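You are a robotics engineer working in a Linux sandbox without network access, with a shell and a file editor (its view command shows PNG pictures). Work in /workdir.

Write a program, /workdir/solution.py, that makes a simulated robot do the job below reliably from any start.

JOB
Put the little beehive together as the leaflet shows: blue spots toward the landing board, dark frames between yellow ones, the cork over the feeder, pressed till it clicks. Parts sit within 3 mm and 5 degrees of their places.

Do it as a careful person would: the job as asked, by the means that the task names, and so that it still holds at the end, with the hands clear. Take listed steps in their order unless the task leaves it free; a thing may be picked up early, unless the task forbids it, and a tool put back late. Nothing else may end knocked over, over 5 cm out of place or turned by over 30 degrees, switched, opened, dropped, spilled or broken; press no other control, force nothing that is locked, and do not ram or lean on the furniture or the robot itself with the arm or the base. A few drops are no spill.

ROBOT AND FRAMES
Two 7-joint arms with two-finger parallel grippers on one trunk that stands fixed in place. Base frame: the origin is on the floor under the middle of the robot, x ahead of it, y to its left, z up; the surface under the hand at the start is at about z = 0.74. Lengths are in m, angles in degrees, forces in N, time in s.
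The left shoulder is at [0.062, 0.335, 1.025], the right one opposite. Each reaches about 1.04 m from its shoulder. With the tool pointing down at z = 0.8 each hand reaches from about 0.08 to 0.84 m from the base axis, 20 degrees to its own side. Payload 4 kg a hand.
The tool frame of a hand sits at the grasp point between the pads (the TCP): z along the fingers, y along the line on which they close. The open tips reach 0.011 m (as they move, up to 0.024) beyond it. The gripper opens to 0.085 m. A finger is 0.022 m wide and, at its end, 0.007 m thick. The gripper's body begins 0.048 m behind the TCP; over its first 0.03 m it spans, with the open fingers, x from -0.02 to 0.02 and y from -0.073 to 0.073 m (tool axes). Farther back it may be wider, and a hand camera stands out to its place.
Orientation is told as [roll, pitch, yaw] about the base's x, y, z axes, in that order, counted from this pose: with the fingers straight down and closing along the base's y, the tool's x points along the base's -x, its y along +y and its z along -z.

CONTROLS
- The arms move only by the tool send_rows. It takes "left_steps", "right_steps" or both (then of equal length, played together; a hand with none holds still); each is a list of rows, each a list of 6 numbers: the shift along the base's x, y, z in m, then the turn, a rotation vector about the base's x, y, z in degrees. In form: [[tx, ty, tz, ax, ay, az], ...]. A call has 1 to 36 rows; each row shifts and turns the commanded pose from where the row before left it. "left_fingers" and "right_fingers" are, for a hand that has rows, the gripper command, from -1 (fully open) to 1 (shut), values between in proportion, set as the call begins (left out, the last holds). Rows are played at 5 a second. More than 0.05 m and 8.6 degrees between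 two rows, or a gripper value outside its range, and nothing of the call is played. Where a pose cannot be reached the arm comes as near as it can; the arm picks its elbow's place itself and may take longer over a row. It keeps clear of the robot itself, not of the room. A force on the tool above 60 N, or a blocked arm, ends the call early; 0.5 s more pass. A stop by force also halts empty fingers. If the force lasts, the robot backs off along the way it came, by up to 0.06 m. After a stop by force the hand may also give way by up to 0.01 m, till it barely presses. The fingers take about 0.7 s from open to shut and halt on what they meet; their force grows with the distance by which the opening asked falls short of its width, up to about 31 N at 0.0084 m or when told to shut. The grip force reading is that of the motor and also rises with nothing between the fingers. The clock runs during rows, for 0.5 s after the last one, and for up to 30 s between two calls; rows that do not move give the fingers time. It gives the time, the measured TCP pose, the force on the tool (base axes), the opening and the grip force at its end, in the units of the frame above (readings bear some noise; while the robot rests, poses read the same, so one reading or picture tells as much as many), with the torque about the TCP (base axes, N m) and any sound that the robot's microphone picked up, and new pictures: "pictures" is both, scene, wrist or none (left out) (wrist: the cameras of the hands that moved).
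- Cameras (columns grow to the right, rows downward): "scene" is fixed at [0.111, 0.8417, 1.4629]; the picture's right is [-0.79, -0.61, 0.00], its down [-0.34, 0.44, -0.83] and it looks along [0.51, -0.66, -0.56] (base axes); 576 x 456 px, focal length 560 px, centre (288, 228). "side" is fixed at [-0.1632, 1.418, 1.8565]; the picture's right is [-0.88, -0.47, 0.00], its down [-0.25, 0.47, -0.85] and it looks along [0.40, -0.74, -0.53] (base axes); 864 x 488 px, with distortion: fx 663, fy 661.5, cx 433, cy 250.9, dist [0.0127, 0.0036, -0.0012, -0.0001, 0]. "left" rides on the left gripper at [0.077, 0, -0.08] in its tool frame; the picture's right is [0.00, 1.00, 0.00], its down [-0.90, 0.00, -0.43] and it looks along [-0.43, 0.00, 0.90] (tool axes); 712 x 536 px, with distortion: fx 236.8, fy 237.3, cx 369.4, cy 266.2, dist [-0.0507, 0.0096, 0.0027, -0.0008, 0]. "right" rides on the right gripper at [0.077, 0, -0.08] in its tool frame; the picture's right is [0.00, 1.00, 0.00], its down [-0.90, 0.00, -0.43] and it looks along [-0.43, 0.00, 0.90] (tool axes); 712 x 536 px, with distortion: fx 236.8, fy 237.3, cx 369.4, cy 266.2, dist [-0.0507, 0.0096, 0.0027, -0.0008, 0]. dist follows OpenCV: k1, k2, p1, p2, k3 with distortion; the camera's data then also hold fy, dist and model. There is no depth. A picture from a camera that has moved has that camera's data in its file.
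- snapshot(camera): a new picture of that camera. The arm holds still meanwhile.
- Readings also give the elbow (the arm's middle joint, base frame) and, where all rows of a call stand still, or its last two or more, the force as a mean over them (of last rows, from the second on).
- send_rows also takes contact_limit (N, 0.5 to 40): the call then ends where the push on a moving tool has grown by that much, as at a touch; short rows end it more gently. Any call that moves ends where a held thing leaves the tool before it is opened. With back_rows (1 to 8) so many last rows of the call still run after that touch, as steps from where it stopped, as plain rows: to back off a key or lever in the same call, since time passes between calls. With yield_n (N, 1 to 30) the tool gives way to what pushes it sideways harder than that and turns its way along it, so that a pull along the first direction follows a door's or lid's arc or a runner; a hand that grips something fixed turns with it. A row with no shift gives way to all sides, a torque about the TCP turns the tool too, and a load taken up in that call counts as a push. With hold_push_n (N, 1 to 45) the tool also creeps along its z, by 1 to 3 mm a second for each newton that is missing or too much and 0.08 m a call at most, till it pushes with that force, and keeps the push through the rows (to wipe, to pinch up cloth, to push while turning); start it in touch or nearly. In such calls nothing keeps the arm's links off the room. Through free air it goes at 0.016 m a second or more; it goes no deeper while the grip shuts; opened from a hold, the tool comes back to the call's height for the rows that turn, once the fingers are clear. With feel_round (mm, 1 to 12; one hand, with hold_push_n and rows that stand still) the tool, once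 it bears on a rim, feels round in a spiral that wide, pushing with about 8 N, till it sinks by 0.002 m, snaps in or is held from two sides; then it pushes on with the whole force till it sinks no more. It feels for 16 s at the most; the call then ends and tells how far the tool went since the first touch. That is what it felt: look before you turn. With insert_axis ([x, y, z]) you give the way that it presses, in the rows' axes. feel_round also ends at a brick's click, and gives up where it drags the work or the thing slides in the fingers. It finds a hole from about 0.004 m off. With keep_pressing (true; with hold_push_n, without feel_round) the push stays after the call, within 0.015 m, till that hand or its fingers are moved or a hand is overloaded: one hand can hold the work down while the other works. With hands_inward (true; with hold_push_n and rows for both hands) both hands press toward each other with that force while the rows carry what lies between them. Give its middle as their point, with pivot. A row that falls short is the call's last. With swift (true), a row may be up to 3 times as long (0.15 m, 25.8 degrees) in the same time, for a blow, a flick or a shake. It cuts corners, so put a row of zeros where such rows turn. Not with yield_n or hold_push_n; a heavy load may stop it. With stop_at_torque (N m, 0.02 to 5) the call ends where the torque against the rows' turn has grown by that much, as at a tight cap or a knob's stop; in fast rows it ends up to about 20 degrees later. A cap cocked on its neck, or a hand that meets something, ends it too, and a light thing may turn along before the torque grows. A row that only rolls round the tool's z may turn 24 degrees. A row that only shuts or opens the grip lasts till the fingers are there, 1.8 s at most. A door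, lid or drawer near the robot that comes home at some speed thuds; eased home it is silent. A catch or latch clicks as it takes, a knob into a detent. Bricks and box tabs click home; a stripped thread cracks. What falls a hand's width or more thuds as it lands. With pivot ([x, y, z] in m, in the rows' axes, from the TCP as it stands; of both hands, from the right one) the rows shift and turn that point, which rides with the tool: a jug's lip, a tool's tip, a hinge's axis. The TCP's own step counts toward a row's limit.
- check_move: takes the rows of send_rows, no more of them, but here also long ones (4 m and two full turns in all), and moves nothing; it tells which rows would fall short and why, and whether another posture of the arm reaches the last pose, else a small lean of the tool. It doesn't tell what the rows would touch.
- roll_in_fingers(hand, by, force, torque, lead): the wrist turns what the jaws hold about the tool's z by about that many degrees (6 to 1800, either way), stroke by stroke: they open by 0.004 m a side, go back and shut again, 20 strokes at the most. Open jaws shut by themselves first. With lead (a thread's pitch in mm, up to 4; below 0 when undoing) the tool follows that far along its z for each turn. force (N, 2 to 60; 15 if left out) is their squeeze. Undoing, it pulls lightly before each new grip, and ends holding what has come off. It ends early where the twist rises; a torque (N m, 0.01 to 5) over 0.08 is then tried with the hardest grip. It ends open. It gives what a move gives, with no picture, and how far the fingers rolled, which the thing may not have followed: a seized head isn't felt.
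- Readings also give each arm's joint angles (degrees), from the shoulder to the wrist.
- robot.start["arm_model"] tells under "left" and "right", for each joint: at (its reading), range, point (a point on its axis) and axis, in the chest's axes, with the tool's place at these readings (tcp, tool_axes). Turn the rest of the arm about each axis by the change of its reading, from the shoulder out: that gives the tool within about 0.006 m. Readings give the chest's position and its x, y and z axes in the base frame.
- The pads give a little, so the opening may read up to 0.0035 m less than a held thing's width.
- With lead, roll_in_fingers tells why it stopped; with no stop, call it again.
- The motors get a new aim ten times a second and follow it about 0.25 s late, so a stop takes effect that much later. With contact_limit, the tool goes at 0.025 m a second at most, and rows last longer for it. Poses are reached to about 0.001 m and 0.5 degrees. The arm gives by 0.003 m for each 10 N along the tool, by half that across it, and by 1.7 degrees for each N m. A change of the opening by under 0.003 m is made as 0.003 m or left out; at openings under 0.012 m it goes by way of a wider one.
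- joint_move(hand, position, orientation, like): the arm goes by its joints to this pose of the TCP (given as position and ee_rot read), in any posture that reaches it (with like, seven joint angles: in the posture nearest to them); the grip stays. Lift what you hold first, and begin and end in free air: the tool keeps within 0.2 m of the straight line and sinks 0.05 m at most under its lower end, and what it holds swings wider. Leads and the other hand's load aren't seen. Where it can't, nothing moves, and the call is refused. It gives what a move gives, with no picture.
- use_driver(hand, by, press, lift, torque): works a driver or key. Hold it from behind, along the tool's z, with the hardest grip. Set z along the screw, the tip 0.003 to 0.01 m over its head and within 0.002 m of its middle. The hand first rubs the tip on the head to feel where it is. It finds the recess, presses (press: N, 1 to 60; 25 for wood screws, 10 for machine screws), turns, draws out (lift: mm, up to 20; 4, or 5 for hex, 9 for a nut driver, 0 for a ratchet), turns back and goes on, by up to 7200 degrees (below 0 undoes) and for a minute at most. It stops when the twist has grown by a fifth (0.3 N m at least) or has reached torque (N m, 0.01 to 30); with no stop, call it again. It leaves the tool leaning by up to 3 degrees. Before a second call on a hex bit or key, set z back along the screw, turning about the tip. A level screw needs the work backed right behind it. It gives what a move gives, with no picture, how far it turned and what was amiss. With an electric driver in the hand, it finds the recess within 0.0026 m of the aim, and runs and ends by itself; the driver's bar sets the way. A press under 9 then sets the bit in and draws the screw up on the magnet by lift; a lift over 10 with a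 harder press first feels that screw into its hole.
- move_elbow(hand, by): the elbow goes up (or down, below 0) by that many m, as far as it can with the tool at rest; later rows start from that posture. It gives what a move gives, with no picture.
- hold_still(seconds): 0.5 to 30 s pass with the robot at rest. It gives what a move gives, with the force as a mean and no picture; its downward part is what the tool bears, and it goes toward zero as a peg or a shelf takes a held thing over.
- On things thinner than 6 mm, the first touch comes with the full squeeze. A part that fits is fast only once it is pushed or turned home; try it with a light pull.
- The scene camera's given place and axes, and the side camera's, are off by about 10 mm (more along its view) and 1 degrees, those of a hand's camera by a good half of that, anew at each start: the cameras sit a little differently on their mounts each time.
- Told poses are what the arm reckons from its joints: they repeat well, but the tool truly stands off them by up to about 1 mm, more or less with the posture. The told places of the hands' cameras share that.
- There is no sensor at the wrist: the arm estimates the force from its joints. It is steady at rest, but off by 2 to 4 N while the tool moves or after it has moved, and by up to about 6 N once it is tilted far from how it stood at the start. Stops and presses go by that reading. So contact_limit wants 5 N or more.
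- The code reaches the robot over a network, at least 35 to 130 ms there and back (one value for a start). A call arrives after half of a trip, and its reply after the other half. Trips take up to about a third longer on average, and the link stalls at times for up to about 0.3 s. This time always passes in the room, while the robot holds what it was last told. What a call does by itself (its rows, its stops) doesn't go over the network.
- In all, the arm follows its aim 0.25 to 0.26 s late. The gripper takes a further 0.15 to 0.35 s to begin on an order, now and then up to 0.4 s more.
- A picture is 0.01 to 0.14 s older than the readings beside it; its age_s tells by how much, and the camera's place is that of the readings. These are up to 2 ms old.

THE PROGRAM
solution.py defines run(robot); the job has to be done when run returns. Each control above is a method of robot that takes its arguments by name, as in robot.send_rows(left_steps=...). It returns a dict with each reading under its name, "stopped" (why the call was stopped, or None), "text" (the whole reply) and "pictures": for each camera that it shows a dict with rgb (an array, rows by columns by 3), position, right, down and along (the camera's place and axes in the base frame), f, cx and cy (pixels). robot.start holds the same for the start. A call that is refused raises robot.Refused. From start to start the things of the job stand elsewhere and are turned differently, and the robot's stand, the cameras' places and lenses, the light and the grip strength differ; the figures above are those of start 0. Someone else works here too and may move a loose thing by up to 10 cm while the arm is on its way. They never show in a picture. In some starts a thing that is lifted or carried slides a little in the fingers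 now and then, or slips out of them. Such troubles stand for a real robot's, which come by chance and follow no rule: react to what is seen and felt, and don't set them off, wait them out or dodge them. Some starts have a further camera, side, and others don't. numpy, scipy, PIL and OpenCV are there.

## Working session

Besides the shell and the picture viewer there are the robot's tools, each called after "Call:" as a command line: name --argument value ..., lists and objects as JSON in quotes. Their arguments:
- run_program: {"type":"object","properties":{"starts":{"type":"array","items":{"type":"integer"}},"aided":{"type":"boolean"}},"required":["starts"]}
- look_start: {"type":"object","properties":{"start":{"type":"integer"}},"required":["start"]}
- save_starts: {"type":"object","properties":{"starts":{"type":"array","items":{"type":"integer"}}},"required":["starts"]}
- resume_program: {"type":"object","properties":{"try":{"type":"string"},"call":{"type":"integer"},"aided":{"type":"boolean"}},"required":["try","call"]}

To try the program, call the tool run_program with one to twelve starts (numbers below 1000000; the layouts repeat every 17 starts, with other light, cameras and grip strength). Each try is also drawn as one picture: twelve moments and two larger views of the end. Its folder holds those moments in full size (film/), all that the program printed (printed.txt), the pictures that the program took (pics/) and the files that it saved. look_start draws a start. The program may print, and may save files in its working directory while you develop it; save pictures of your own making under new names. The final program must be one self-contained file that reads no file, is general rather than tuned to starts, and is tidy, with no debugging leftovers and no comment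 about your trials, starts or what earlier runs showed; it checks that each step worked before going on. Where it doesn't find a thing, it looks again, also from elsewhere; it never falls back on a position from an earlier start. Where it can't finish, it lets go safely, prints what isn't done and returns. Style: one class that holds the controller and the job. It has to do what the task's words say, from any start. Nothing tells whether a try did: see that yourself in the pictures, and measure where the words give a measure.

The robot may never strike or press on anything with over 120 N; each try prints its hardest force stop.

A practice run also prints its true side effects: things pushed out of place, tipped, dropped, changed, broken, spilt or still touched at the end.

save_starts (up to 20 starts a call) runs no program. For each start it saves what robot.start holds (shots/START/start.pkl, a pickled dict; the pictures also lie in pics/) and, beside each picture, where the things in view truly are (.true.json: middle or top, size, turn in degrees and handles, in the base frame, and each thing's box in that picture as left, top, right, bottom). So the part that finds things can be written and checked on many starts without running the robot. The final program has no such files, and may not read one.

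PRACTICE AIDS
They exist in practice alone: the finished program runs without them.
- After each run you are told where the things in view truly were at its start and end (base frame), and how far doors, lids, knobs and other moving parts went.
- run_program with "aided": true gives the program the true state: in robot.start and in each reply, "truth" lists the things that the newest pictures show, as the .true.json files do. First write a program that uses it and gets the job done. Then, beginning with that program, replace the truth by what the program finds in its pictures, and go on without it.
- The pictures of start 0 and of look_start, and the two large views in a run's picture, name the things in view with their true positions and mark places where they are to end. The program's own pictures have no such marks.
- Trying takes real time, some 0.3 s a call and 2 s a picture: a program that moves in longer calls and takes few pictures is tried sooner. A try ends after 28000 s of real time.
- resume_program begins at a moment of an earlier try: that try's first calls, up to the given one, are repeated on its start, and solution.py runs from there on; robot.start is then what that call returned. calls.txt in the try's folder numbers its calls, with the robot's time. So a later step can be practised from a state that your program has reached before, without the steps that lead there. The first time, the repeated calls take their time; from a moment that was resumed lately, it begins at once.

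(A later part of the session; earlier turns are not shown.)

```bash
cd /workdir; cat src/c_move.py src/d_look.py
```

```text
    # Moving

    def hand_pose(self, hand):
        return pose_of(*self.reading[hand + '_position'], *self.reading[hand + '_ee_rot'])

    def gap(self, hand):
        return self.reading[hand + '_finger_gap']

    def send(self, hand, rows, gap=None, aim=None, **options):
        """Play rows that lead to an aim, if it is known. Returns why they were stopped, if they were."""
        if gap is not None:
            options[hand + '_fingers'] = float(np.clip(1 - 2 * gap / FULL_OPENING, -1, 1))
        for first in range(0, len(rows), 36):
            self.reading = self.robot.send_rows(**{hand + '_steps': rows[first:first + 36]}, **options)
            self.heard += str(self.reading.get('heard', ''))
            if self.reading['stopped']:
                break
        # The arm scatters about its aim, so the aim is drawn only part of the way to where the hand is.
        at = self.hand_pose(hand)
        exact = aim is not None and not self.reading['stopped'] and apart(aim, at)[0] < 4 * MM
        self.aims[hand] = aim @ nudge(0.2 * step_of(inverse(aim) @ at)) if exact else at
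        if self.load and self.load.hand == hand:
            self.poses[self.load.name] = at @ self.load.grip
            if self.gap(hand) < self.load.width - 4 * MM or 'held thing left' in (self.reading['stopped'] or ''):
                name, self.load = self.load.name, None
                raise Trouble(f'the {name} left the fingers', name)
        return self.reading['stopped']

    def fingers(self, hand, gap):
        self.send(hand, [STILL] * 3, gap, self.aims[hand])

    def follow(self, hand, poses, gap=None, **options):
        poses = [self.aims[hand], *poses]
        rows = [[*map(float, after[:3, 3] - before[:3, 3]),
                 *map(float, Rotation.from_matrix(after[:3, :3] @ before[:3, :3].T).as_rotvec(degrees=True))]
                for before, after in zip(poses, poses[1:])]
        return self.send(hand, rows + [STILL], gap, poses[-1], **options)

    def line_to(self, hand, goal, stride):
        start, end = numbers_of(self.hand_pose(hand)), numbers_of(goal)
        end[5] = start[5] + wrapped(end[5] - start[5])
        return between(start, end, stride)

    def move(self, hand, goal, stride=0.025):
        """A straight move through free air."""
        stopped = self.follow(hand, self.line_to(hand, goal, stride))
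        if stopped:
            raise Trouble(stopped)

    def feel(self, hand, goal, force=8, stride=2 * MM):
        """A slow, straight move that ends at a touch."""
        for _ in range(4):
            before = self.hand_pose(hand)
            way = (goal - before)[:3, 3]
            shares = np.linspace(1, 0, int(np.linalg.norm(way) / stride) + 2)[1:]
            self.follow(hand, [shifted(goal, -way * share) for share in shares], contact_limit=force)
            if apart(before, self.hand_pose(hand))[0] < 1.5 * MM or apart(goal, self.hand_pose(hand))[0] < 4.5 * MM:
                return

    def part_heights(self, names, margin=0.0):
        """A map of how high these parts stand above the table, each grown sideways by a margin."""
        heights = np.zeros(MAP_SIZE, np.float32)
        growth = np.outer([1, 1, 0], [-margin, margin])
        corners = [carry(self.poses[name], grid(*box + growth)) for name in names for box in shape_of(name).boxes]
        for box in sorted(corners, key=lambda box: box[:, 2].max()):
            cv2.fillConvexPoly(heights, cv2.convexHull(np.int32(cells(box)[::-1]).T.copy()), box[:, 2].max() - self.table)
        return heights

    def ground(self, without=(), margin=0.0):
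        """A map of the height of all obstacles. Beyond what was seen as table, a steep bank is assumed."""
        bank = cv2.distanceTransform((~self.bare_table).astype(np.uint8), cv2.DIST_L2, 3) * MAP_CELL
        bank[:cells(np.array([0.55, 0]))[0]] = 0
        heights = self.part_heights([name for name in self.poses if name not in without], margin)
        return self.table + np.maximum(heights, np.minimum(1.8 * bank, 0.28))

    @staticmethod
    def clear(poses, points, ground):
        for pose in poses:
            placed = carry(pose, points)
            if (placed[:, 2] < ground[cells(placed)]).any():
                return False
        return True

    def bulk(self, hand, gap):
        """Points all over a hand and what it holds, in the hand's frame."""
        points = shell(hand_boxes(gap), 12 * MM)
        if self.load and self.load.hand == hand:
            points = np.r_[points, carry(self.load.grip, shape_of(self.load.name).shell)]
        return points

    def route(self, hand, goal, gap):
        """Waypoints to a pose: up, across and down, if need be by way of a place where the wrist turns with ease."""
        start, end = numbers_of(self.hand_pose(hand)), numbers_of(goal)
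        ground = self.ground([self.load.name] if self.load else [], BERTH) + BERTH
        points = self.bulk(hand, max(gap, self.gap(hand)))
        outward = (start[:2] + end[:2]) / 2 - SHOULDERS[hand][:2]
        middle = SHOULDERS[hand][:2] + 0.47 * outward / np.linalg.norm(outward)

        def above(numbers, height):
            while height > numbers[2] and not np.isfinite(strain(hand, pose_of(*numbers[:2], height, *numbers[3:]))[0]):
                height -= 0.01
            return np.r_[numbers[:2], max(height, numbers[2]), numbers[3:]]

        ways = []
        for turn in (end[5] - start[5] + extra for extra in (-360, 0, 360)):
            if abs(turn) < 330:
                last = np.r_[end[:5], start[5] + turn]
                ways.append((abs(turn) / 1000, [start, start, last, last]))
                for height in np.arange(min(start[2], end[2]) + 0.02, 1.14, 0.02):
                    up, down = above(start, height), above(last, height)
                    cost = abs(turn) / 1000 + max(height - start[2], 0) + max(height - end[2], 0) + 0.01
                    ways.append((cost, [start, up, down, last]))
                    ways.append((cost + 0.3, [start, up, np.r_[middle, height, start[3:]],
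                                              np.r_[middle, height, last[3:]], down, last]))
        for _, way in sorted(ways, key=lambda entry: entry[0]):
            across = [pose for one, other in zip(way[1:-2], way[2:-1]) for pose in between(one, other, 0.02)]
            strains = strain(hand, across)
            out_of_reach = np.isinf(strains) & np.logical_or.accumulate(np.isfinite(strains))
            if np.isfinite(strains[-1]) and not out_of_reach.any() and self.clear(across, points, ground):
                return way
        return None

    def travel(self, hand, goal, gap=None):
        """Bring a hand, with what it holds, to a pose over the obstacles."""
        way = self.route(hand, goal, gap or 0)
        if way is None:
            raise Trouble(f'no way for the {hand} hand')
        stride = 0.025 if self.load else 0.042
        poses = [pose for one, other in zip(way, way[1:]) if (one != other).any() for pose in between(one, other, stride)]
        stopped = self.follow(hand, poses, gap)
        if stopped:
            raise Trouble(stopped)

    def go(self, hand, goal, gap=None):
        """Travel, after the other hand has made way."""
        self.park(HANDS[hand == 'left'])
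        self.travel(hand, goal, gap)

    def park(self, hand, afresh=False):
        """Put a hand out of the way at its own side; afresh, with the arm's posture set anew."""
        side = 1 if hand == 'left' else -1
        home = pose_of(0.36, side * 0.56, 1.1, yaw=180 + side * 37)
        if afresh:
            numbers = numbers_of(home).tolist()
            self.reading = self.robot.joint_move(hand=hand, position=numbers[:3], orientation=numbers[3:],
                                                 like=posture(hand, home)[0].tolist())
            self.aims[hand] = self.hand_pose(hand)
        elif apart(self.hand_pose(hand), home)[0] > 0.02:
            self.travel(hand, home)

    # Keeping track

    def relocate(self, name, pose):
        """Note a part's new pose. The parts of the hive move as one."""
        change = pose @ inverse(self.poses[name])
        for other in self.hive if name in self.hive else [name]:
            self.poses[other] = change @ self.poses[other]

    def sight(self, picture, name):
        """A resting part's measurement: where it was, or else where it may have been pushed to."""
        pose = self.poses[name]
        fit = self.measure(picture, name, pose, RESTING)
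        if fit.grade < 0.86 and fit.seen > 0.25:
            for other in self.search(picture, name, pose[:3, 3], (0.12, 0.12), SOUGHT)[:1]:
                explains_more = fit.grade < 0.6 or other.met * other.seen > fit.met * fit.seen
                if explains_more and other.grade > max(0.72, fit.grade + 0.13):
                    fit = other
        fit.pose = nearest_turn(name, level(fit.pose, pose[2, 3]), pose)
        return fit

    def measure_load(self, picture):
        """Note how far the held part has slid in the fingers, from how it looked when it was taken."""
        load, pivot = self.load, level(picture.at, picture.at[2, 3])
        looked = picture.at @ load.semblance
        fit = self.measure(picture, load.name, looked, SWUNG if load.name == 'slide' else SLID, pivot)
        slide = fit.pose @ inverse(looked)
        _, _, rise, _, swing, _ = step_of(inverse(pivot) @ slide @ pivot)
        slid = fit.grade > 0.5 and (rise < -2 * MM or abs(swing) > np.radians(1.5))
        self.poses[load.name] = (slide if slid else np.eye(4)) @ picture.at @ load.taken
        load.grip = inverse(picture.at) @ self.poses[load.name]

    def anchor(self):
        """The part of the hive that shows best."""
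        return [name for name in self.hive if name in ('floor', *HIDING_PARTS)][-1]

    def keep_track(self, picture, but=None):
        """Note the parts that a picture shows to have been moved."""
        skipped = {but, self.load and self.load.name, *self.strays, *self.hive}
        for name in [name for name in LOOSE_PARTS if name not in skipped] + [self.anchor()] * (but not in self.hive):
            fit = self.sight(picture, name)
            if fit.grade > 0.8 and fit.seen > 0.5 and apart(fit.pose, self.poses[name])[0] > 8 * MM:
                self.relocate(name, fit.pose)

    def measure_base(self, pictures, name):
        """Measure a resting part in several pictures. Tells whether it was seen well."""
        fit = self.compare(pictures, name, self.poses[name], RESTING)
        seen_well = fit.grade > 0.7 and fit.seen > 0.3
        if seen_well:
            self.relocate(name, level(fit.pose, self.poses[name][2, 3]))
        return seen_well

    def look(self, hand, name):
        """Take a picture and measure the held thing and the named part in it. Tells whether the part was seen well.

        A shift that is not plain to see is only believed when it is seen a second time.
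        """
        picture = self.photograph(hand)
        if self.load:
            self.measure_load(picture)
        self.keep_track(picture, name)
        fit = self.sight(picture, name)
        shift = apart(fit.pose, self.poses[name])[0]
        if fit.grade < 0.65 or fit.seen < 0.35:
            return fit.grade > 0.85 and fit.seen > 0.2 and shift < 3 * MM
        again = name in self.rumours and apart(fit.pose, self.rumours.pop(name))[0] < 2.5 * MM
        if fit.grade > 0.82 or shift < 2 * MM or again:
            self.relocate(name, fit.pose)
            return True
        self.rumours[name] = fit.pose
        return False

    def would_see(self, hand, at, gap, points):
        """Which points a hand's camera would see from a pose."""
        view = Record(at=at, eye=at @ self.mounts[hand], gap=gap, lens=self.robot.start['pictures'][hand])
        return self.in_view(view, points, {**self.poses, **({self.load.name: at @ self.load.grip} if self.load else {})})

    def share_seen(self, hand, name, at, gap):
        """From 0 to 1, how much of a part's lengthwise and crosswise edges a hand would see from a pose."""
        edges = shape_of(name).edges
        seen = self.would_see(hand, at, gap, carry(self.poses[name], edges.points))
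        return (seen.mean() + min(seen[edges.lengthwise].mean(), seen[~edges.lengthwise].mean())) / 2

    def vantages(self, hand, names, near, gap):
        """Poses of a hand, turned like the given one, from which some parts are seen well: the best, then others."""
        ground, bulk = self.ground([self.load.name] if self.load else [], BERTH) + BERTH, self.bulk(hand, gap)
        points = carry(self.poses[names[0]], shape_of(names[0]).edges.points)
        poses = [shifted(near, offset) for offset in grid(*[np.linspace(-0.24, 0.24, 11)] * 2, (0, 0.04, 0.08, 0.13, 0.19))]
        rated = []
        for at, effort in zip(poses, strain(hand, poses)):
            if np.isfinite(effort) and self.clear([at], bulk, ground):
                shares = np.array([self.share_seen(hand, name, at, gap) for name in names])
                distance = np.linalg.norm(points - (at @ self.mounts[hand])[:3, 3], axis=1).mean()
                worth = (5 * shares + 14 * np.minimum(shares, 0.55)).sum()
                rated.append((distance / 0.12 + apart(at, near)[0] / 0.15 + 0.2 * effort - worth, at))
        chosen = []
        for _, at in sorted(rated, key=lambda entry: entry[0]):
            if all(apart(at, other)[0] > 0.07 for other in chosen):
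                chosen.append(at)
        return chosen[:3]

    def observe(self, hand, name, near, gap=None):
        """Measure a part from a pose of the hand if that has a good view, and else from places near it."""
        def places():
            if self.share_seen(hand, name, near, gap or self.gap(hand)) > 0.5:
                yield near
            yield from self.vantages(hand, [name], near, gap or self.gap(hand))

        for at in places():
            self.go(hand, at, gap)
            if self.look(hand, name):
                return
        raise Trouble(f'the {name} is not where it was', name)
```

```bash
cd /workdir; cat src/e_handle.py src/f_room.py
```

```text
    # Choosing how to handle a part

    def passage(self, name, pose, entry=(0, 0, 0)):
        """A part's poses from a place out into the free air."""
        entry = shifted(pose, pose[:3, :3] @ entry)
        points = carry(entry, shape_of(name).shell)
        rise = (self.ground([name], BERTH)[cells(points)] - points[:, 2]).max() + BERTH
        return np.array([pose, entry, raised(entry, max(rise, 0) + 2 * MM)])

    def way_out(self, name):
        """The passage by which a part is taken: up, but first out from under other things."""
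        pose, reach = self.poses[name], 0.15 if name == 'slide' else 0.03 if name in INSERTS else 0
        ground = self.table + self.part_heights(set(self.poses) - {name}, -2 * MM) - 6 * MM
        for distance, bearing in product(np.arange(0, reach, 3 * MM), np.arange(0, 360, 22.5)):
            direction = (level(pose, 0) @ pose_of(yaw=bearing))[:3, 0]
            if self.clear([shifted(pose, distance * direction)], shape_of(name).shell, ground):
                return self.passage(name, pose, (distance + 6 * MM * (distance > 0)) * direction @ pose[:3, :3])
        return self.passage(name, pose)

    @staticmethod
    def strains(grips, passages):
        """For each passage, hand and grip: the worst strain on the arm."""
        poses = passages[:, :, None] @ np.array([grip.at for grip in grips])
        return np.stack([strain(hand, poses).reshape(poses.shape[:3]).max(1) for hand in HANDS], 1)

    def costs(self, name, grips, passage, taking):
        """For each hand and grip: the cost of taking or leaving a part by a passage; infinite if it can't be done."""
        tight, roomy = self.ground([name], -1.5 * MM), self.ground([name], 5 * MM)
        costs = self.strains(grips, passage[None])[0]
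        for k in np.flatnonzero(np.isfinite(costs).any(0)):
            poses = [*passage @ grips[k].at, backed(passage[0] @ grips[k].at, HOVER)]
            bulk = hand_shell(grips[k].opening if taking else grips[k].width + PLAY)
            costs[:, k] += np.inf if not self.clear(poses, bulk, tight) else 0 if self.clear(poses, bulk, roomy) else 2
        return costs

    def plan(self, name, start, end):
        """The cheapest hand and grip for taking a part from one passage to another."""
        grips, turns = grips_of(name), [pose_of(yaw=turn) for turn in shape_of(name).turns]
        costs = np.array([self.costs(name, grips, end @ turn, False) + apart(start[0], end[0] @ turn)[1] / 200
                          for turn in turns])
        costs = costs + self.costs(name, grips, start, True) + [grip.cost for grip in grips]
        _, hand, grip = np.unravel_index(costs.argmin(), costs.shape)
        return Record(cost=costs.min(), hand=HANDS[hand], grip=grips[grip])

    def rack_vacancies(self, name):
        taken = [pose[:3, 3] for other, pose in self.poses.items() if other != name and other != 'rack']
        return [place for place in self.rack_places if np.linalg.norm(taken - place[:3, 3], axis=1).min() > 0.035]

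    def free_places(self, name, margin, reserved=False):
        """Poses on the table at which a part would stand clear of the others."""
        room = self.distances(~self.bare_table | (self.part_heights(set(self.poses) - {name}) > 0) | reserved)
        middles, places = grid(np.arange(0.3, 0.8, 0.02), np.arange(-0.6, 0.75, 0.02)), []
        for yaw in range(0, 360 // len(shape_of(name).turns), 15):
            footprint = carry(pose_of(yaw=yaw), self.footprint(name))[:, :2]
            margins = room[cells(middles[:, None] + footprint)].min(1)
            places += [pose_of(x, y, self.table, yaw=yaw) for x, y in middles[margins > margin]]
        return places

    @staticmethod
    def footprint(name):
        flat = shape_of(name).boxes * [[1], [1], [0]]
        return np.concatenate([grid(*(np.linspace(low, high, int((high - low) / 0.02) + 2) for low, high in box[:2]), [0])
                               for box in flat])

    def stopover(self, name, end, reserved=False):
        """The best free place for a part on its way to a passage, with the cost of both moves."""
        start, grips = self.way_out(name), grips_of(name)
        places = (self.rack_vacancies(name) if name in INSERTS
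                  else self.free_places(name, 0.045 if name == 'cork' else 0.025, reserved))
        if not places:
            return Record(cost=np.inf)
        there = self.strains(grips, np.array([[place, raised(place, 0.08)] for place in places]))
        there += [grip.cost for grip in grips]
        ends = self.strains(grips, np.array([end @ pose_of(yaw=turn) for turn in shape_of(name).turns])).min(0)
        ways = np.array([apart(place, start[0])[0] / 0.2 for place in places])
        rough = (there + self.strains(grips, start[None])).min((1, 2)) + (there + ends).min((1, 2)) + ways
        options = []
        for k in np.argsort(rough)[:6]:
            passage = self.passage(name, places[k])
            cost = self.plan(name, start, passage).cost + self.plan(name, passage, end).cost + ways[k]
            options.append(Record(cost=cost, place=places[k]))
        return min(options, key=lambda option: option.cost)

    # Taking and leaving

    def aim_for(self, name, end):
        """Bring the open fingers over a part, for a grip that also serves at the end of its way."""
        for _ in range(3):
            expected = self.poses[name]
            plan = self.plan(name, self.way_out(name), end)
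            if np.isinf(plan.cost):
                raise Trouble(f'there is no grip for the {name}', name)
            hand, grip = plan.hand, plan.grip
            self.observe(hand, name, backed(expected @ grip.at, HOVER), grip.opening)
            hover = backed(self.poses[name] @ grip.at, HOVER)
            if apart(expected, self.poses[name])[0] < 0.012 and apart(self.hand_pose(hand), hover)[0] > 0.012:
                self.go(hand, hover)
                self.look(hand, name)
            if apart(expected, self.poses[name])[0] < 0.012:
                return hand, grip
        raise Trouble(f'the {name} does not stay put', name)

    def reach_for(self, name, hand, grip):
        """Bring the open fingers down onto a part."""
        goal = self.poses[name] @ grip.at
        self.move(hand, backed(goal, HOVER - 0.01), 0.012)
        self.feel(hand, goal)
        if apart(self.hand_pose(hand), goal)[0] > 3 * MM:
            self.move(hand, backed(goal, HOVER))
            raise Trouble(f'the fingers met something at the {name}', name)

    def lift(self, name, hand, grip):
        """Grip a part from where the hand hovers, and draw it out into the free air."""
        self.reach_for(name, hand, grip)
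        self.fingers(hand, 0)
        if abs(self.gap(hand) - grip.width) > 4 * MM or self.gap(hand) < 2 * MM:
            self.fingers(hand, grip.opening)
            self.move(hand, backed(self.hand_pose(hand), HOVER))
            raise Trouble(f'the fingers missed the {name}', name)
        picture, taken = self.photograph(hand), inverse(grip.at)
        semblance = inverse(picture.at) @ self.measure(picture, name, picture.at @ taken, TAKEN, picture.at).pose
        self.load = Record(name=name, hand=hand, width=self.gap(hand), taken=taken, grip=taken, semblance=semblance)
        start, freed, above = self.way_out(name) @ grip.at
        if apart(start, freed)[0] > MM:
            self.move(hand, freed, 0.005)
        self.move(hand, above, 0.012)

    def take(self, name, end):
        self.lift(name, *self.aim_for(name, end))

    def holding_at(self, pose):
        """The hand's pose that puts the held part at a pose."""
        return pose @ inverse(self.load.grip)

    def held_grip(self):
        return Record(at=inverse(self.load.grip), width=round(self.load.width, 3))

    def easiest(self, passage):
        """Of the turns that leave the held part looking the same, the best for a passage."""
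        name, hand = self.load.name, self.load.hand

        def cost(turn):
            swing = apart(self.hand_pose(hand), self.holding_at(passage[0] @ turn))[1]
            return min(self.costs(name, [self.held_grip()], passage @ turn, False)[HANDS.index(hand), 0], 99) + swing / 200

        return min((pose_of(yaw=turn) for turn in shape_of(name).turns), key=cost)

    def lower(self, place):
        """Lower the held part, stepping aside where it catches. Returns how far above a place it comes to rest."""
        name, hand = self.load.name, self.load.hand
        enough = (2 if name in HIDING_PARTS else 2.8) * MM
        aim, lowest, trials = place, np.inf, []
        while True:
            self.feel(hand, self.holding_at(raised(aim, -3 * MM)), 5, 1.25 * MM)
            high = self.poses[name][2, 3] - place[2, 3]
            if high < lowest - 2 * MM:
                lowest, trials = high, [aim @ sidestep for sidestep in SIDESTEPS] + [aim]
            if high < enough or not trials:
                return high
            aim = trials.pop(0)
            self.move(hand, self.holding_at(raised(aim, high + 2.5 * MM)))

    def has_slid(self):
        return apart(self.load.grip, self.load.taken)[0] > MM

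    def regrip(self):
        """Lay the held part on the table just beneath it, and grip it anew."""
        load = self.load
        at = level(self.poses[load.name], self.table) @ inverse(load.taken)
        self.feel(load.hand, raised(self.hand_pose(load.hand), -0.016), 5, 1.5 * MM)
        self.load = None
        self.fingers(load.hand, load.width + PLAY)
        self.move(load.hand, at)
        self.load, load.grip = load, load.taken
        self.fingers(load.hand, 0)

    def release(self, place):
        load, self.load = self.load, None
        self.poses[load.name] = place
        self.fingers(load.hand, load.width + PLAY)
        self.move(load.hand, backed(self.hand_pose(load.hand), HOVER), 0.012)

    def put_down(self, place):
        """Leave the held part at a free place: in the rack, or on the table."""
        name, hand = self.load.name, self.load.hand
        self.go(hand, self.holding_at(self.passage(name, place)[2]))
        self.look(hand, 'rack')
        above = self.holding_at(self.passage(name, place)[2])
        if apart(above, self.hand_pose(hand))[0] > 2 * MM:
            self.move(hand, above, 0.012)
        if any(apart(place, slot)[0] < MM for slot in self.rack_places):
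            high = self.lower(place)
        else:
            self.feel(hand, self.holding_at(raised(place, -6 * MM)), 5, 1.5 * MM)
            high = self.poses[name][2, 3] - place[2, 3]
        if high > 12 * MM:
            self.move(hand, above, 0.012)
            raise Trouble(f'the place for the {name} is not free')
        self.release(place)

    def set_aside(self, name, place):
        self.take(name, self.passage(name, place))
        self.put_down(place @ self.easiest(self.passage(name, place)))

    # Making room

    def distances(self, taken):
        """A map of how far it is to the nearest of the marked cells."""
        return cv2.distanceTransform((~taken).astype(np.uint8), cv2.DIST_L2, 5) * MAP_CELL

    def best_site(self):
        """Where to build: the floor's pose, the parts that are in the way, and the ground that it takes."""
        floor = self.poses['floor']
        moves = grid(*[np.arange(-8, 9) * 0.015] * 2, (0, -10, 10, -20, 20, -28, 28, -45, 45))
        stays = ~moves.any(1)

        def placed(points, share):
            turns = np.exp(1j * np.radians(yaw_of(floor) + share * moves[:, 2:]))
            flat = (floor[:2, 3] + share * moves[:, :2]) @ [[1], [1j]] + turns * (points[:, :2] @ [1, 1j])
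            return np.dstack([flat.real, flat.imag])

        sweep = cells(np.hstack([placed(self.footprint('floor'), share) for share in (0.35, 0.7, 1)]))
        runway = cells(placed(self.footprint('slide') + STEPS[0].entry, 1))
        margins = np.where(stays, 5 * MM, 16 * MM)

        def blocked(taken, by_slide=False):
            distances = self.distances(taken)
            now = distances[cells(carry(floor, self.footprint('floor')))].min()
            swept = ~stays & (distances[sweep].min(1) < np.minimum(margins, max(now - 3 * MM, MM)))
            return swept if by_slide else swept | (distances[runway].min(1) < margins)

        blockers = {name: blocked(self.part_heights([name]) > 0, name == 'slide') for name in LOOSE_PARTS[1:]}
        ends = placed(np.array([(-0.075, 0), (0.075, 0)]), 1)
        reach = np.min([np.linalg.norm(ends - SHOULDERS[hand][:2], axis=2) for hand in HANDS], axis=0).max(1)
        costs = (2 * ~stays + np.hypot(*moves[:, :2].T) / 0.04 + abs(moves[:, 2]) / 12 + 3 * sum(blockers.values())
                 + (np.maximum(reach - 0.62, 0) / 0.025) ** 2)
        costs[blocked(~self.bare_table | (self.part_heights(['rack']) > 0))] = np.inf
        best = costs.argmin()
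        if np.isinf(costs[best]):
            raise Trouble('there is no room for the slide to go in')
        reserved = np.zeros(MAP_SIZE, bool)
        for rows, columns in (sweep, runway):
            reserved[rows[best], columns[best]] = True
        return Record(pose=shifted(floor @ pose_of(yaw=moves[best, 2]), [*moves[best, :2], 0]), stays=stays[best],
                      blockers=[name for name in blockers if blockers[name][best]], reserved=reserved)

    def drag_floor(self, goal):
        """Press on the floor and draw it to a pose. Small circles on the way let it follow a turn."""
        hand, grip = self.aim_for('floor', self.passage('floor', goal))
        self.reach_for('floor', hand, grip)
        self.feel(hand, raised(self.hand_pose(hand), -5 * MM))
        start = self.poses['floor'] @ grip.at
        way, turn = (goal @ grip.at - start)[:2, 3], wrapped(yaw_of(goal) - yaw_of(self.poses['floor']))
        count = np.arange(33)
        radii = min(abs(turn), 10) * MM * np.minimum(1, np.minimum(count, count[::-1]) / 3)
        path = np.outer(count / 32, way) + radii[:, None] * np.c_[np.cos(count * np.pi / 4), np.sin(count * np.pi / 4)]
        rows = [[x, y, 0, 0, 0, 1.12 * turn / 32] for x, y in np.diff(path, axis=0).tolist()]
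        self.send(hand, [STILL] * 3 + rows, hold_push_n=11)
        self.move(hand, raised(self.hand_pose(hand), HOVER), 0.012)
        self.poses['floor'] = goal
        self.observe(hand, 'floor', raised(self.hand_pose(hand), 0.07))

    def make_room(self):
        """Clear the way by which the slide comes in, and bring the floor well within reach."""
        for _ in range(8):
            site = self.best_site()
            if site.blockers:
                name = site.blockers[0]
                end = site.pose @ inverse(self.poses['floor']) @ self.passage(name, raised(self.poses['floor'], 0.12))
                stopover = self.stopover(name, end, site.reserved)
                if np.isinf(stopover.cost):
                    raise Trouble(f'there is no other place for the {name}')
                self.set_aside(name, stopover.place)
            elif not site.stays:
                self.drag_floor(site.pose)
            else:
                return
```

```bash
cd /workdir; cat src/g_lost.py
```

```text
    # Finding a part that fell

    def edge_cloud(self, pictures):
        """Points in space on the edges that a ring of pictures agree on. The pictures are from one height."""
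        focus, slopes = 237, np.arange(-170, 171) / 237
        rays, size = grid(slopes, slopes, [-1]), (len(slopes), len(slopes))
        views = []
        for picture in pictures:
            points = picture.eye[:3, 3] + rays
            flat = np.log(sample(picture.image, project(picture, points)[0].reshape(*size, 2)) + 25)
            flat = cv2.transform(flat, np.array([(0.3, 0.4, 0.3), (2, -2, 0), (0.6, 0.6, -1.2)]))
            slants = [cv2.Sobel(flat, cv2.CV_32F, *order) / 8 for order in ((1, 0), (0, 1))]
            edges = cv2.Canny(*(np.int16(1000 * slant) for slant in slants), 25, 42, L2gradient=True) > 0
            edges &= self.in_view(picture, points, {}).reshape(size)
            views.append(Record(eye=picture.eye[:3, 3], layers=[0.4 * flat, *slants], edges=np.nonzero(edges)))
        clouds = []
        for view in views:
            nearness = np.arange(1 / (view.eye[2] - self.table + 0.012), 1 / 0.11, 0.03, dtype=np.float32)
            own = [layer[view.edges][:, None] for layer in view.layers]
            pixels = np.float32(view.edges[::-1]).T[:, None]
            costs = 0
            for other in views:
                seen_at = pixels + np.outer(nearness, np.float32(view.eye - other.eye)[1::-1] * focus)
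                off = sum(cv2.absdiff(sample(layer, seen_at), np.repeat(value, len(nearness), 1))
                          for layer, value in zip(other.layers, own)) @ np.ones(3, np.float32)
                costs += np.minimum(off / (abs(own[1]) + abs(own[2])).sum(2), 1) / (len(views) - 1)
            best = costs.argmin(1)
            rival = np.where(abs(np.arange(len(nearness)) - best[:, None]) > 5, costs, 1).min(1)
            sure = (costs.min(1) < np.minimum(0.75, rival - 0.07)) & (best > 0)
            clouds.append((view.eye + rays.reshape(*size, 3)[view.edges] / nearness[best, None])[sure])
        points = np.concatenate(clouds)
        witnesses = sum(KDTree(cloud).query(points, distance_upper_bound=2 * MM)[0] < 1 for cloud in clouds)
        return points[witnesses >= 3]

    def within_parts(self, points, margin):
        """Which points are in the table or in one of the known parts?"""
        within = points[:, 2] < self.table + margin
        for name, pose in self.poses.items():
            near = np.linalg.norm(points - pose[:3, 3], axis=1) < 0.2
            within[near] |= inside(carry(inverse(pose), points[near]), shape_of(name).boxes, margin).any(1)
        return within

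    def random_turns(self, count):
        """Turns of any kind, but most of them with one face about level."""
        spins = Rotation.from_rotvec(np.outer(self.random.uniform(0, 2 * np.pi, count), [0, 0, 1]))
        wobbles = self.random.normal(size=(count, 3)) * self.random.choice((0.03, 0.25, 1), (count, 1))
        return spins * Rotation.from_rotvec(wobbles) * Rotation.create_group('O')[self.random.integers(24, size=count)]

    def cloud_guesses(self, name, cloud):
        """Poses that lay many of a part's edges on the points of a cloud, and few into other things."""
        random, cell, middle = self.random, 2.5 * MM, shape_of(name).middle
        edges = np.float32(random.permutation(shape_of(name).all_edges.points) - middle)
        corner = cloud.min(0) - 0.04
        size = ((cloud.max(0) + 0.04 - corner) / cell).astype(int)
        empty = np.ones(size, bool)
        empty[tuple(np.round((cloud - corner) / cell).astype(int).T)] = False
        distances = distance_transform_edt(empty, cell).ravel()
        taken = np.concatenate([self.within_parts(corner + cell * grid([k], *map(np.arange, size[1:])), -2.5 * MM)
                                for k in range(size[0])])

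        def scores(turns, places, points, field):
            placed = np.float32(turns.as_matrix() / cell) @ points.T + np.float32((places - corner) / cell + 0.5)[..., None]
            return field[np.ravel_multi_index(placed.astype(int).transpose(1, 0, 2), size, 'clip')].mean(1)

        found = []
        field = np.exp(-(distances / (7 * MM)) ** 2) - taken
        for _ in range(40):
            turns = self.random_turns(20000)
            places = random.choice(cloud, len(turns)) - turns.apply(random.choice(edges, len(turns)))
            best = np.argsort(-scores(turns, places, edges[:70], field))[:40]
            found.append((turns[best], places[best]))
        turns, places = Rotation.concatenate([turn for turn, _ in found]), np.concatenate([place for _, place in found])
        for stride in np.geomspace(7 * MM, 0.8 * MM, 12):
            field = np.exp(-(distances / (stride + 1.5 * MM)) ** 2) - taken
            score = scores(turns, places, edges[:250], field)
            for _ in range(14):
                steps = random.normal(size=(len(turns), 6)) * (random.random((len(turns), 6)) < 0.4) * stride
                new_turns = turns * Rotation.from_rotvec(steps[:, 3:] / edges.std() / 2)
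                new_places = places + turns.apply(steps[:, :3])
                new_score = scores(new_turns, new_places, edges[:250], field)
                better = new_score > score
                if better.any():
                    turns[better], places[better], score[better] = new_turns[better], new_places[better], new_score[better]
        guesses = []
        for k in np.argsort(-score):
            pose = nudge(np.r_[places[k], turns[k].as_rotvec()]) @ pose_of(*-middle)
            offs = (apart(other, nearest_turn(name, pose, other)) for other in guesses)
            if all(distance > 5 * MM or angle > 16 for distance, angle in offs):
                guesses.append(pose)
                if len(guesses) == 40:
                    break
        return guesses

    def fallen_fits(self, pictures, name, guesses):
        """Fits of a part that may lie any way up, the most convincing first."""
        fits = [self.refine(pictures, name, guess, guess @ pose_of(*shape_of(name).middle), FALLEN) for guess in guesses]
        for fit in fits:
            borne = self.within_parts(carry(fit.pose, shape_of(name).shell), 8 * MM).any()
            fit.met *= borne
        return sorted(fits, key=lambda fit: (0.45 - fit.met) * fit.seen)

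    def ring(self, spot, lowest, radius, count):
        """Pictures of a spot from a level circle above it."""
        ground, bulk = self.ground(margin=BERTH) + BERTH, hand_shell(FULL_OPENING)
        around = spot + grid(*[np.linspace(-0.1, 0.1, 5)] * 2, [0])
        offsets = [radius * np.array([np.cos(angle), np.sin(angle), 0]) for angle in np.arange(count) * 2 * np.pi / count]
        options = []
        for hand, yaw, inward, rise in product(HANDS, range(0, 360, 20), (0, 0.05, 0.1, 0.15), (0, 0.035, 0.07)):
            way = SHOULDERS[hand][:2] - spot[:2]
            eye = np.r_[spot[:2] + inward * way / np.linalg.norm(way), lowest + rise]
            at = shifted(pose_of(yaw=yaw), eye - (pose_of(yaw=yaw) @ self.mounts[hand])[:3, 3])
            poses = [shifted(at, offset) for offset in offsets]
            cost = strain(hand, poses).max() / 2 + (inward + rise) / 0.03 + apart(self.hand_pose(hand), at)[0]
            if np.isfinite(cost) and self.clear(poses, bulk, ground):
                options.append((cost - 4 * self.would_see(hand, at, FULL_OPENING, around).mean(), hand, poses))
        _, hand, poses = min(options, key=lambda option: option[0], default=(0, None, []))
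        pictures = []
        for at in poses:
            self.go(hand, at, FULL_OPENING)
            pictures.append(self.photograph(hand))
        return pictures

    def comb(self, name, spot, last):
        """Look for a part around a spot, and then closely at what may be it. Returns its pose, if it is there."""
        near = np.linalg.norm(grid(*map(np.arange, MAP_SIZE)) - np.ravel(cells(spot)), axis=1) < 0.15 / MAP_CELL
        tallest = self.part_heights(self.poses).ravel()[near].max()
        pictures = self.ring(np.r_[spot[:2], self.table + tallest], self.table + max(tallest + 0.225, 0.28), 0.055, 8)
        if not pictures:
            return None
        for picture in pictures[::3]:
            self.keep_track(picture)
        self.measure_base(pictures[::2], self.anchor())
        cloud = self.edge_cloud(pictures)
        cloud = cloud[~self.within_parts(cloud, 4.5 * MM) & self.bare_table[cells(cloud)]]
        upright = [fit.pose for picture in pictures[::3] if name in LOOSE_PARTS
                   for fit in self.search(picture, name, np.r_[spot[:2], self.table], (0.15, 0.15), SOUGHT)]
        enough = 0.5 if name in SMALL_PARTS else 0.62
        for _ in range(3):
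            guesses = self.cloud_guesses(name, cloud) if len(cloud) > 30 else []
            fits = self.fallen_fits(pictures[::3], name, guesses + upright + [last])
            if fits[0].met > 0.5 and fits[0].seen > 0.15:
                top = carry(fits[0].pose, shape_of(name).shell)[:, 2].max()
                close = self.ring(carry(fits[0].pose, shape_of(name).middle), top + 0.15, 0.06, 4) + pictures[::4]
                shaken = [fits[0].pose @ nudge(self.random.normal(size=6) * spread(3, 3, 3, 4, 4, 4)) for _ in range(8)]
                fits = self.fallen_fits(close, name, [fit.pose for fit in fits[:6]] + shaken)
                best = self.fallen_fits(close, name, [fit.pose for fit in fits[:2]])[0]
                self.note_fit(name, best)
                if best.met > enough:
                    return self.facing(name, best.pose, last)
            if not guesses:
                return None
            cloud = cloud[~inside(carry(inverse(guesses[0]), cloud), shape_of(name).boxes, 0.012).any(1)]
        return None

    def note_fit(self, *a):
        pass

    @staticmethod
    def facing(name, pose, last):
        """A pose that edges alone gave, turned as it should be about the part's own axis."""
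        if name == 'cork' and tilt(pose) > 4:
            return pose @ pose_of(yaw=np.degrees(np.arctan2(pose[2, 1], pose[2, 0])))
        return nearest_turn(name, pose, last)

    def locate(self, name):
        """Find a part that is not where it should be, however it lies."""
        last = self.poses.pop(name)
        try:
            for distance, bearing in SEARCH_SPOTS:
                spot = carry(pose_of(*carry(last, shape_of(name).middle), yaw=bearing), np.array([distance, 0, 0]))
                pose = self.comb(name, spot, last) if distance == 0 or self.bare_table[cells(spot)] else None
                if pose is not None:
                    last = pose
                    return
        finally:
            self.poses[name] = last
        raise Trouble(f'the {name} is nowhere to be seen', name)

    # Setting a part upright again

    def free_spots(self, name):
        """Poses on the table with room around them, rather near where a part is."""
        margins = (0.06, 0.04, 0.02) if name in SMALL_PARTS else (0.025, 0.015, 0.008)
        spots = next(filter(None, (self.free_places(name, margin) for margin in margins)), [])
        return sorted(spots, key=lambda spot: apart(spot, self.poses[name])[0] + 0.5 * self.random.random())[:70]

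    def laid(self, name, spots, turn):
        """The poses of a part that is turned and laid on each of some spots."""
        model, places = shape_of(name), []
        for spot in spots:
            place = spot @ pose_of(yaw=self.random.choice(model.turns)) @ turn
            place = shifted(place, spot[:3, 3] - carry(place, model.middle))
            places.append(raised(place, self.table - carry(place, model.shell)[:, 2].min()))
        return places

    def upright_places(self, name):
        """Where a part may be left upright. The excluder is too thin to stand."""
        slots = [slot @ pose_of(yaw=turn) for slot in self.rack_vacancies(name) for turn in (0, 180)]
        return slots * (name in INSERTS) + self.laid(name, self.free_spots(name), np.eye(4)) * (name != 'excluder')

    def halfway_places(self, name):
        """Where a part may be left on its way to the upright, and what the rest of that way will cost.

        A small part is laid on its side. A large one is left at a slant, from which it settles.
        """
        spots, places, costs = self.free_spots(name)[:40], [], []
        ends = [self.passage(name, place) for place in self.upright_places(name)[:16]]
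        for axis, sign in product(('roll', 'pitch') if spots and ends else (), (-1, 1)):
            laid = self.laid(name, spots, pose_of(**{axis: sign * (90 if name in SMALL_PARTS else 45)}))
            grips = sorted(spare_grips(name, laid[0], self.table) * (name in SMALL_PARTS), key=lambda grip: -grip.cost)
            grips = list({tuple(grip.at[:3, :3].round(1).flat): grip for grip in grips if tilt(grip.at) < 62}.values())
            onward = np.min([self.leaning_costs(name, grips, end, False) for end in ends], axis=0)
            for place in laid:
                total = onward + self.leaning_costs(name, grips, self.passage(name, place), True)
                places.append(place)
                costs.append(total.min(initial=30))
        return places, np.array(costs)

    def leaning_costs(self, name, grips, passage, taking):
        """Costs for each hand and grip that count the hand's lean and, in taking, the grip's own cost."""
        extra = [lean_cost(passage[0] @ grip.at) + taking * grip.cost for grip in grips]
        return self.costs(name, grips, passage, taking) + extra if grips else np.zeros((2, 0))

    def cheapest_rest(self, name, grips, costs, places, place_costs):
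        """The best hand, grip and place for leaving a part, if any, given the cost of each hand and grip so far."""
        if not places or not grips:
            return None
        place_costs = place_costs + np.array([apart(place, self.poses[name])[0] / 0.2 for place in places])
        passages = np.array([[place, raised(place, 0.08)] for place in places])
        costs = costs + place_costs[:, None, None] + self.strains(grips, passages)
        for k, grip in enumerate(grips):
            corners = np.concatenate([carry(grip.at, grid(*box)) for box in hand_boxes(grip.width + PLAY)])
            costs[:, :, k] += [[lean_cost(place @ grip.at)] for place in places]
            costs[(passages[:, 0, 2, :3] @ corners.T).min(1) + passages[:, 0, 2, 3] < self.table + MM, :, k] = np.inf
        for _ in range(150):
            place, hand, grip = np.unravel_index(costs.argmin(), costs.shape)
            if np.isinf(costs[place, hand, grip]):
                break
            if np.isfinite(self.costs(name, [grips[grip]], self.passage(name, places[place]), False)[hand, 0]):
                return Record(hand=HANDS[hand], grip=grips[grip], place=places[place])
            costs[place, :, grip] = np.inf
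            costs[place] += 0.3
        return None

    def best_rest(self, name, grips, costs):
        """How to leave a part upright if a grip allows it, and else halfway to that."""
        fit_grips = np.where([tilt(grip.at) < 62 for grip in grips], costs, np.inf)
        return (self.cheapest_rest(name, grips, fit_grips, self.upright_places(name), 0)
                or self.cheapest_rest(name, grips, costs, *self.halfway_places(name)))

    def put_back(self):
        """Leave the held part wherever that can be done."""
        name = self.load.name
        costs = np.array([[0 if hand == self.load.hand else np.inf] for hand in HANDS])
        rest = self.best_rest(name, [self.held_grip()], costs)
        if not rest:
            raise Trouble(f'there is no way to put the {name} down')
        self.leave(name, rest.place)

    def leave(self, name, place):
        self.put_down(place)
        self.strays = [other for other in self.strays if other != name] + [name] * int(tilt(place) > 1)

    def pressings(self, name, ground):
        """Hands and poses for pressing on a part with shut fingers, each with its cost, the cheapest first."""
        points = carry(self.poses[name], shell(shape_of(name).boxes, 5 * MM))
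        middle, found = carry(self.poses[name], shape_of(name).middle), []
        for offset in grid(*[(-0.02, 0, 0.02)] * 2):
            near = points[np.hypot(*(points[:, :2] - middle[:2] - offset).T) < 8 * MM]
            for hand, yaw, lean in product(HANDS, range(0, 360, 20), (0, 15, -15)) if len(near) > 6 else ():
                at = backed(pose_of(*middle[:2] + offset, near[:, 2].max(), 0, lean, yaw), tip_depth(0))
                cost = strain(hand, at)[0] / 3 + np.hypot(*offset) / 0.01 + abs(lean) / 10
                if np.isfinite(cost) and self.clear([raised(at, 3 * MM)], hand_shell(0), ground):
                    found.append((cost, hand, raised(at, 3 * MM)))
        return sorted(found, key=lambda entry: entry[0])

    def draw_out(self, name):
        """Press on a part that no grip gets at, and draw it over the table to where there is more room."""
        points, ground = carry(self.poses[name], shape_of(name).shell), self.ground([name], 3 * MM)
        room = self.distances(~self.bare_table | (self.part_heights(set(self.poses) - {name}) > 0))
        ways = grid(*[np.linspace(-0.19, 0.19, 20)] * 2, [0])
        margins = np.array([room[cells(points + share * ways[:, None])] for share in np.linspace(0.1, 1, 10)])
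        costs = ((margins == 0).mean((0, 2)) / 0.015 - np.minimum(margins[-1].min(1), 0.08) / 0.01
                 + np.linalg.norm(ways, axis=1) / 0.06 + self.random.random(len(ways)))
        pressings = self.pressings(name, ground) if points[:, 2].min() < self.table + 0.02 else []
        for way, (_, hand, at) in product(ways[np.argsort(costs)[:40]], pressings[:60]):
            poses = [shifted(at, share * way) for share in np.linspace(0, 1, 9)]
            if np.isfinite(strain(hand, poses).max()) and self.clear(poses, hand_shell(0), ground):
                self.go(hand, raised(at, HOVER), 0)
                self.feel(hand, raised(at, -9 * MM))
                self.strays = [other for other in self.strays if other != name] + [name]
                self.poses[name] = shifted(self.poses[name], way)
                rows = [STILL] * 3 + [[*map(float, way / 32), 0, 0, 0]] * 32
                self.send(hand, rows, hold_push_n=10, insert_axis=[0, 0, -1])
                return self.move(hand, raised(self.hand_pose(hand), HOVER), 0.012)
        raise Trouble(f'there is no getting at the {name}', name)

    def set_upright(self, name):
        """Take a part that lies askew, and leave it upright or at least nearer to that."""
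        pose = self.poses[name]
        grips = [grip for grip in grips_of(name) if tilt(pose @ grip.at) < 62] + spare_grips(name, pose, self.table)
        costs = self.leaning_costs(name, grips, self.way_out(name), True) + self.random.random(len(grips))
        ranks = costs.min(0) + [min(lean_cost(grip.at), 7) for grip in grips]
        kept = [k for k in np.argsort(ranks)[:150] if np.isfinite(ranks[k])]
        rest = kept and self.best_rest(name, [grips[k] for k in kept], costs[:, kept])
        if rest:
            self.go(rest.hand, backed(pose @ rest.grip.at, HOVER), rest.grip.opening)
            self.lift(name, rest.hand, rest.grip)
            self.leave(name, rest.place)
        else:
            self.draw_out(name)
```

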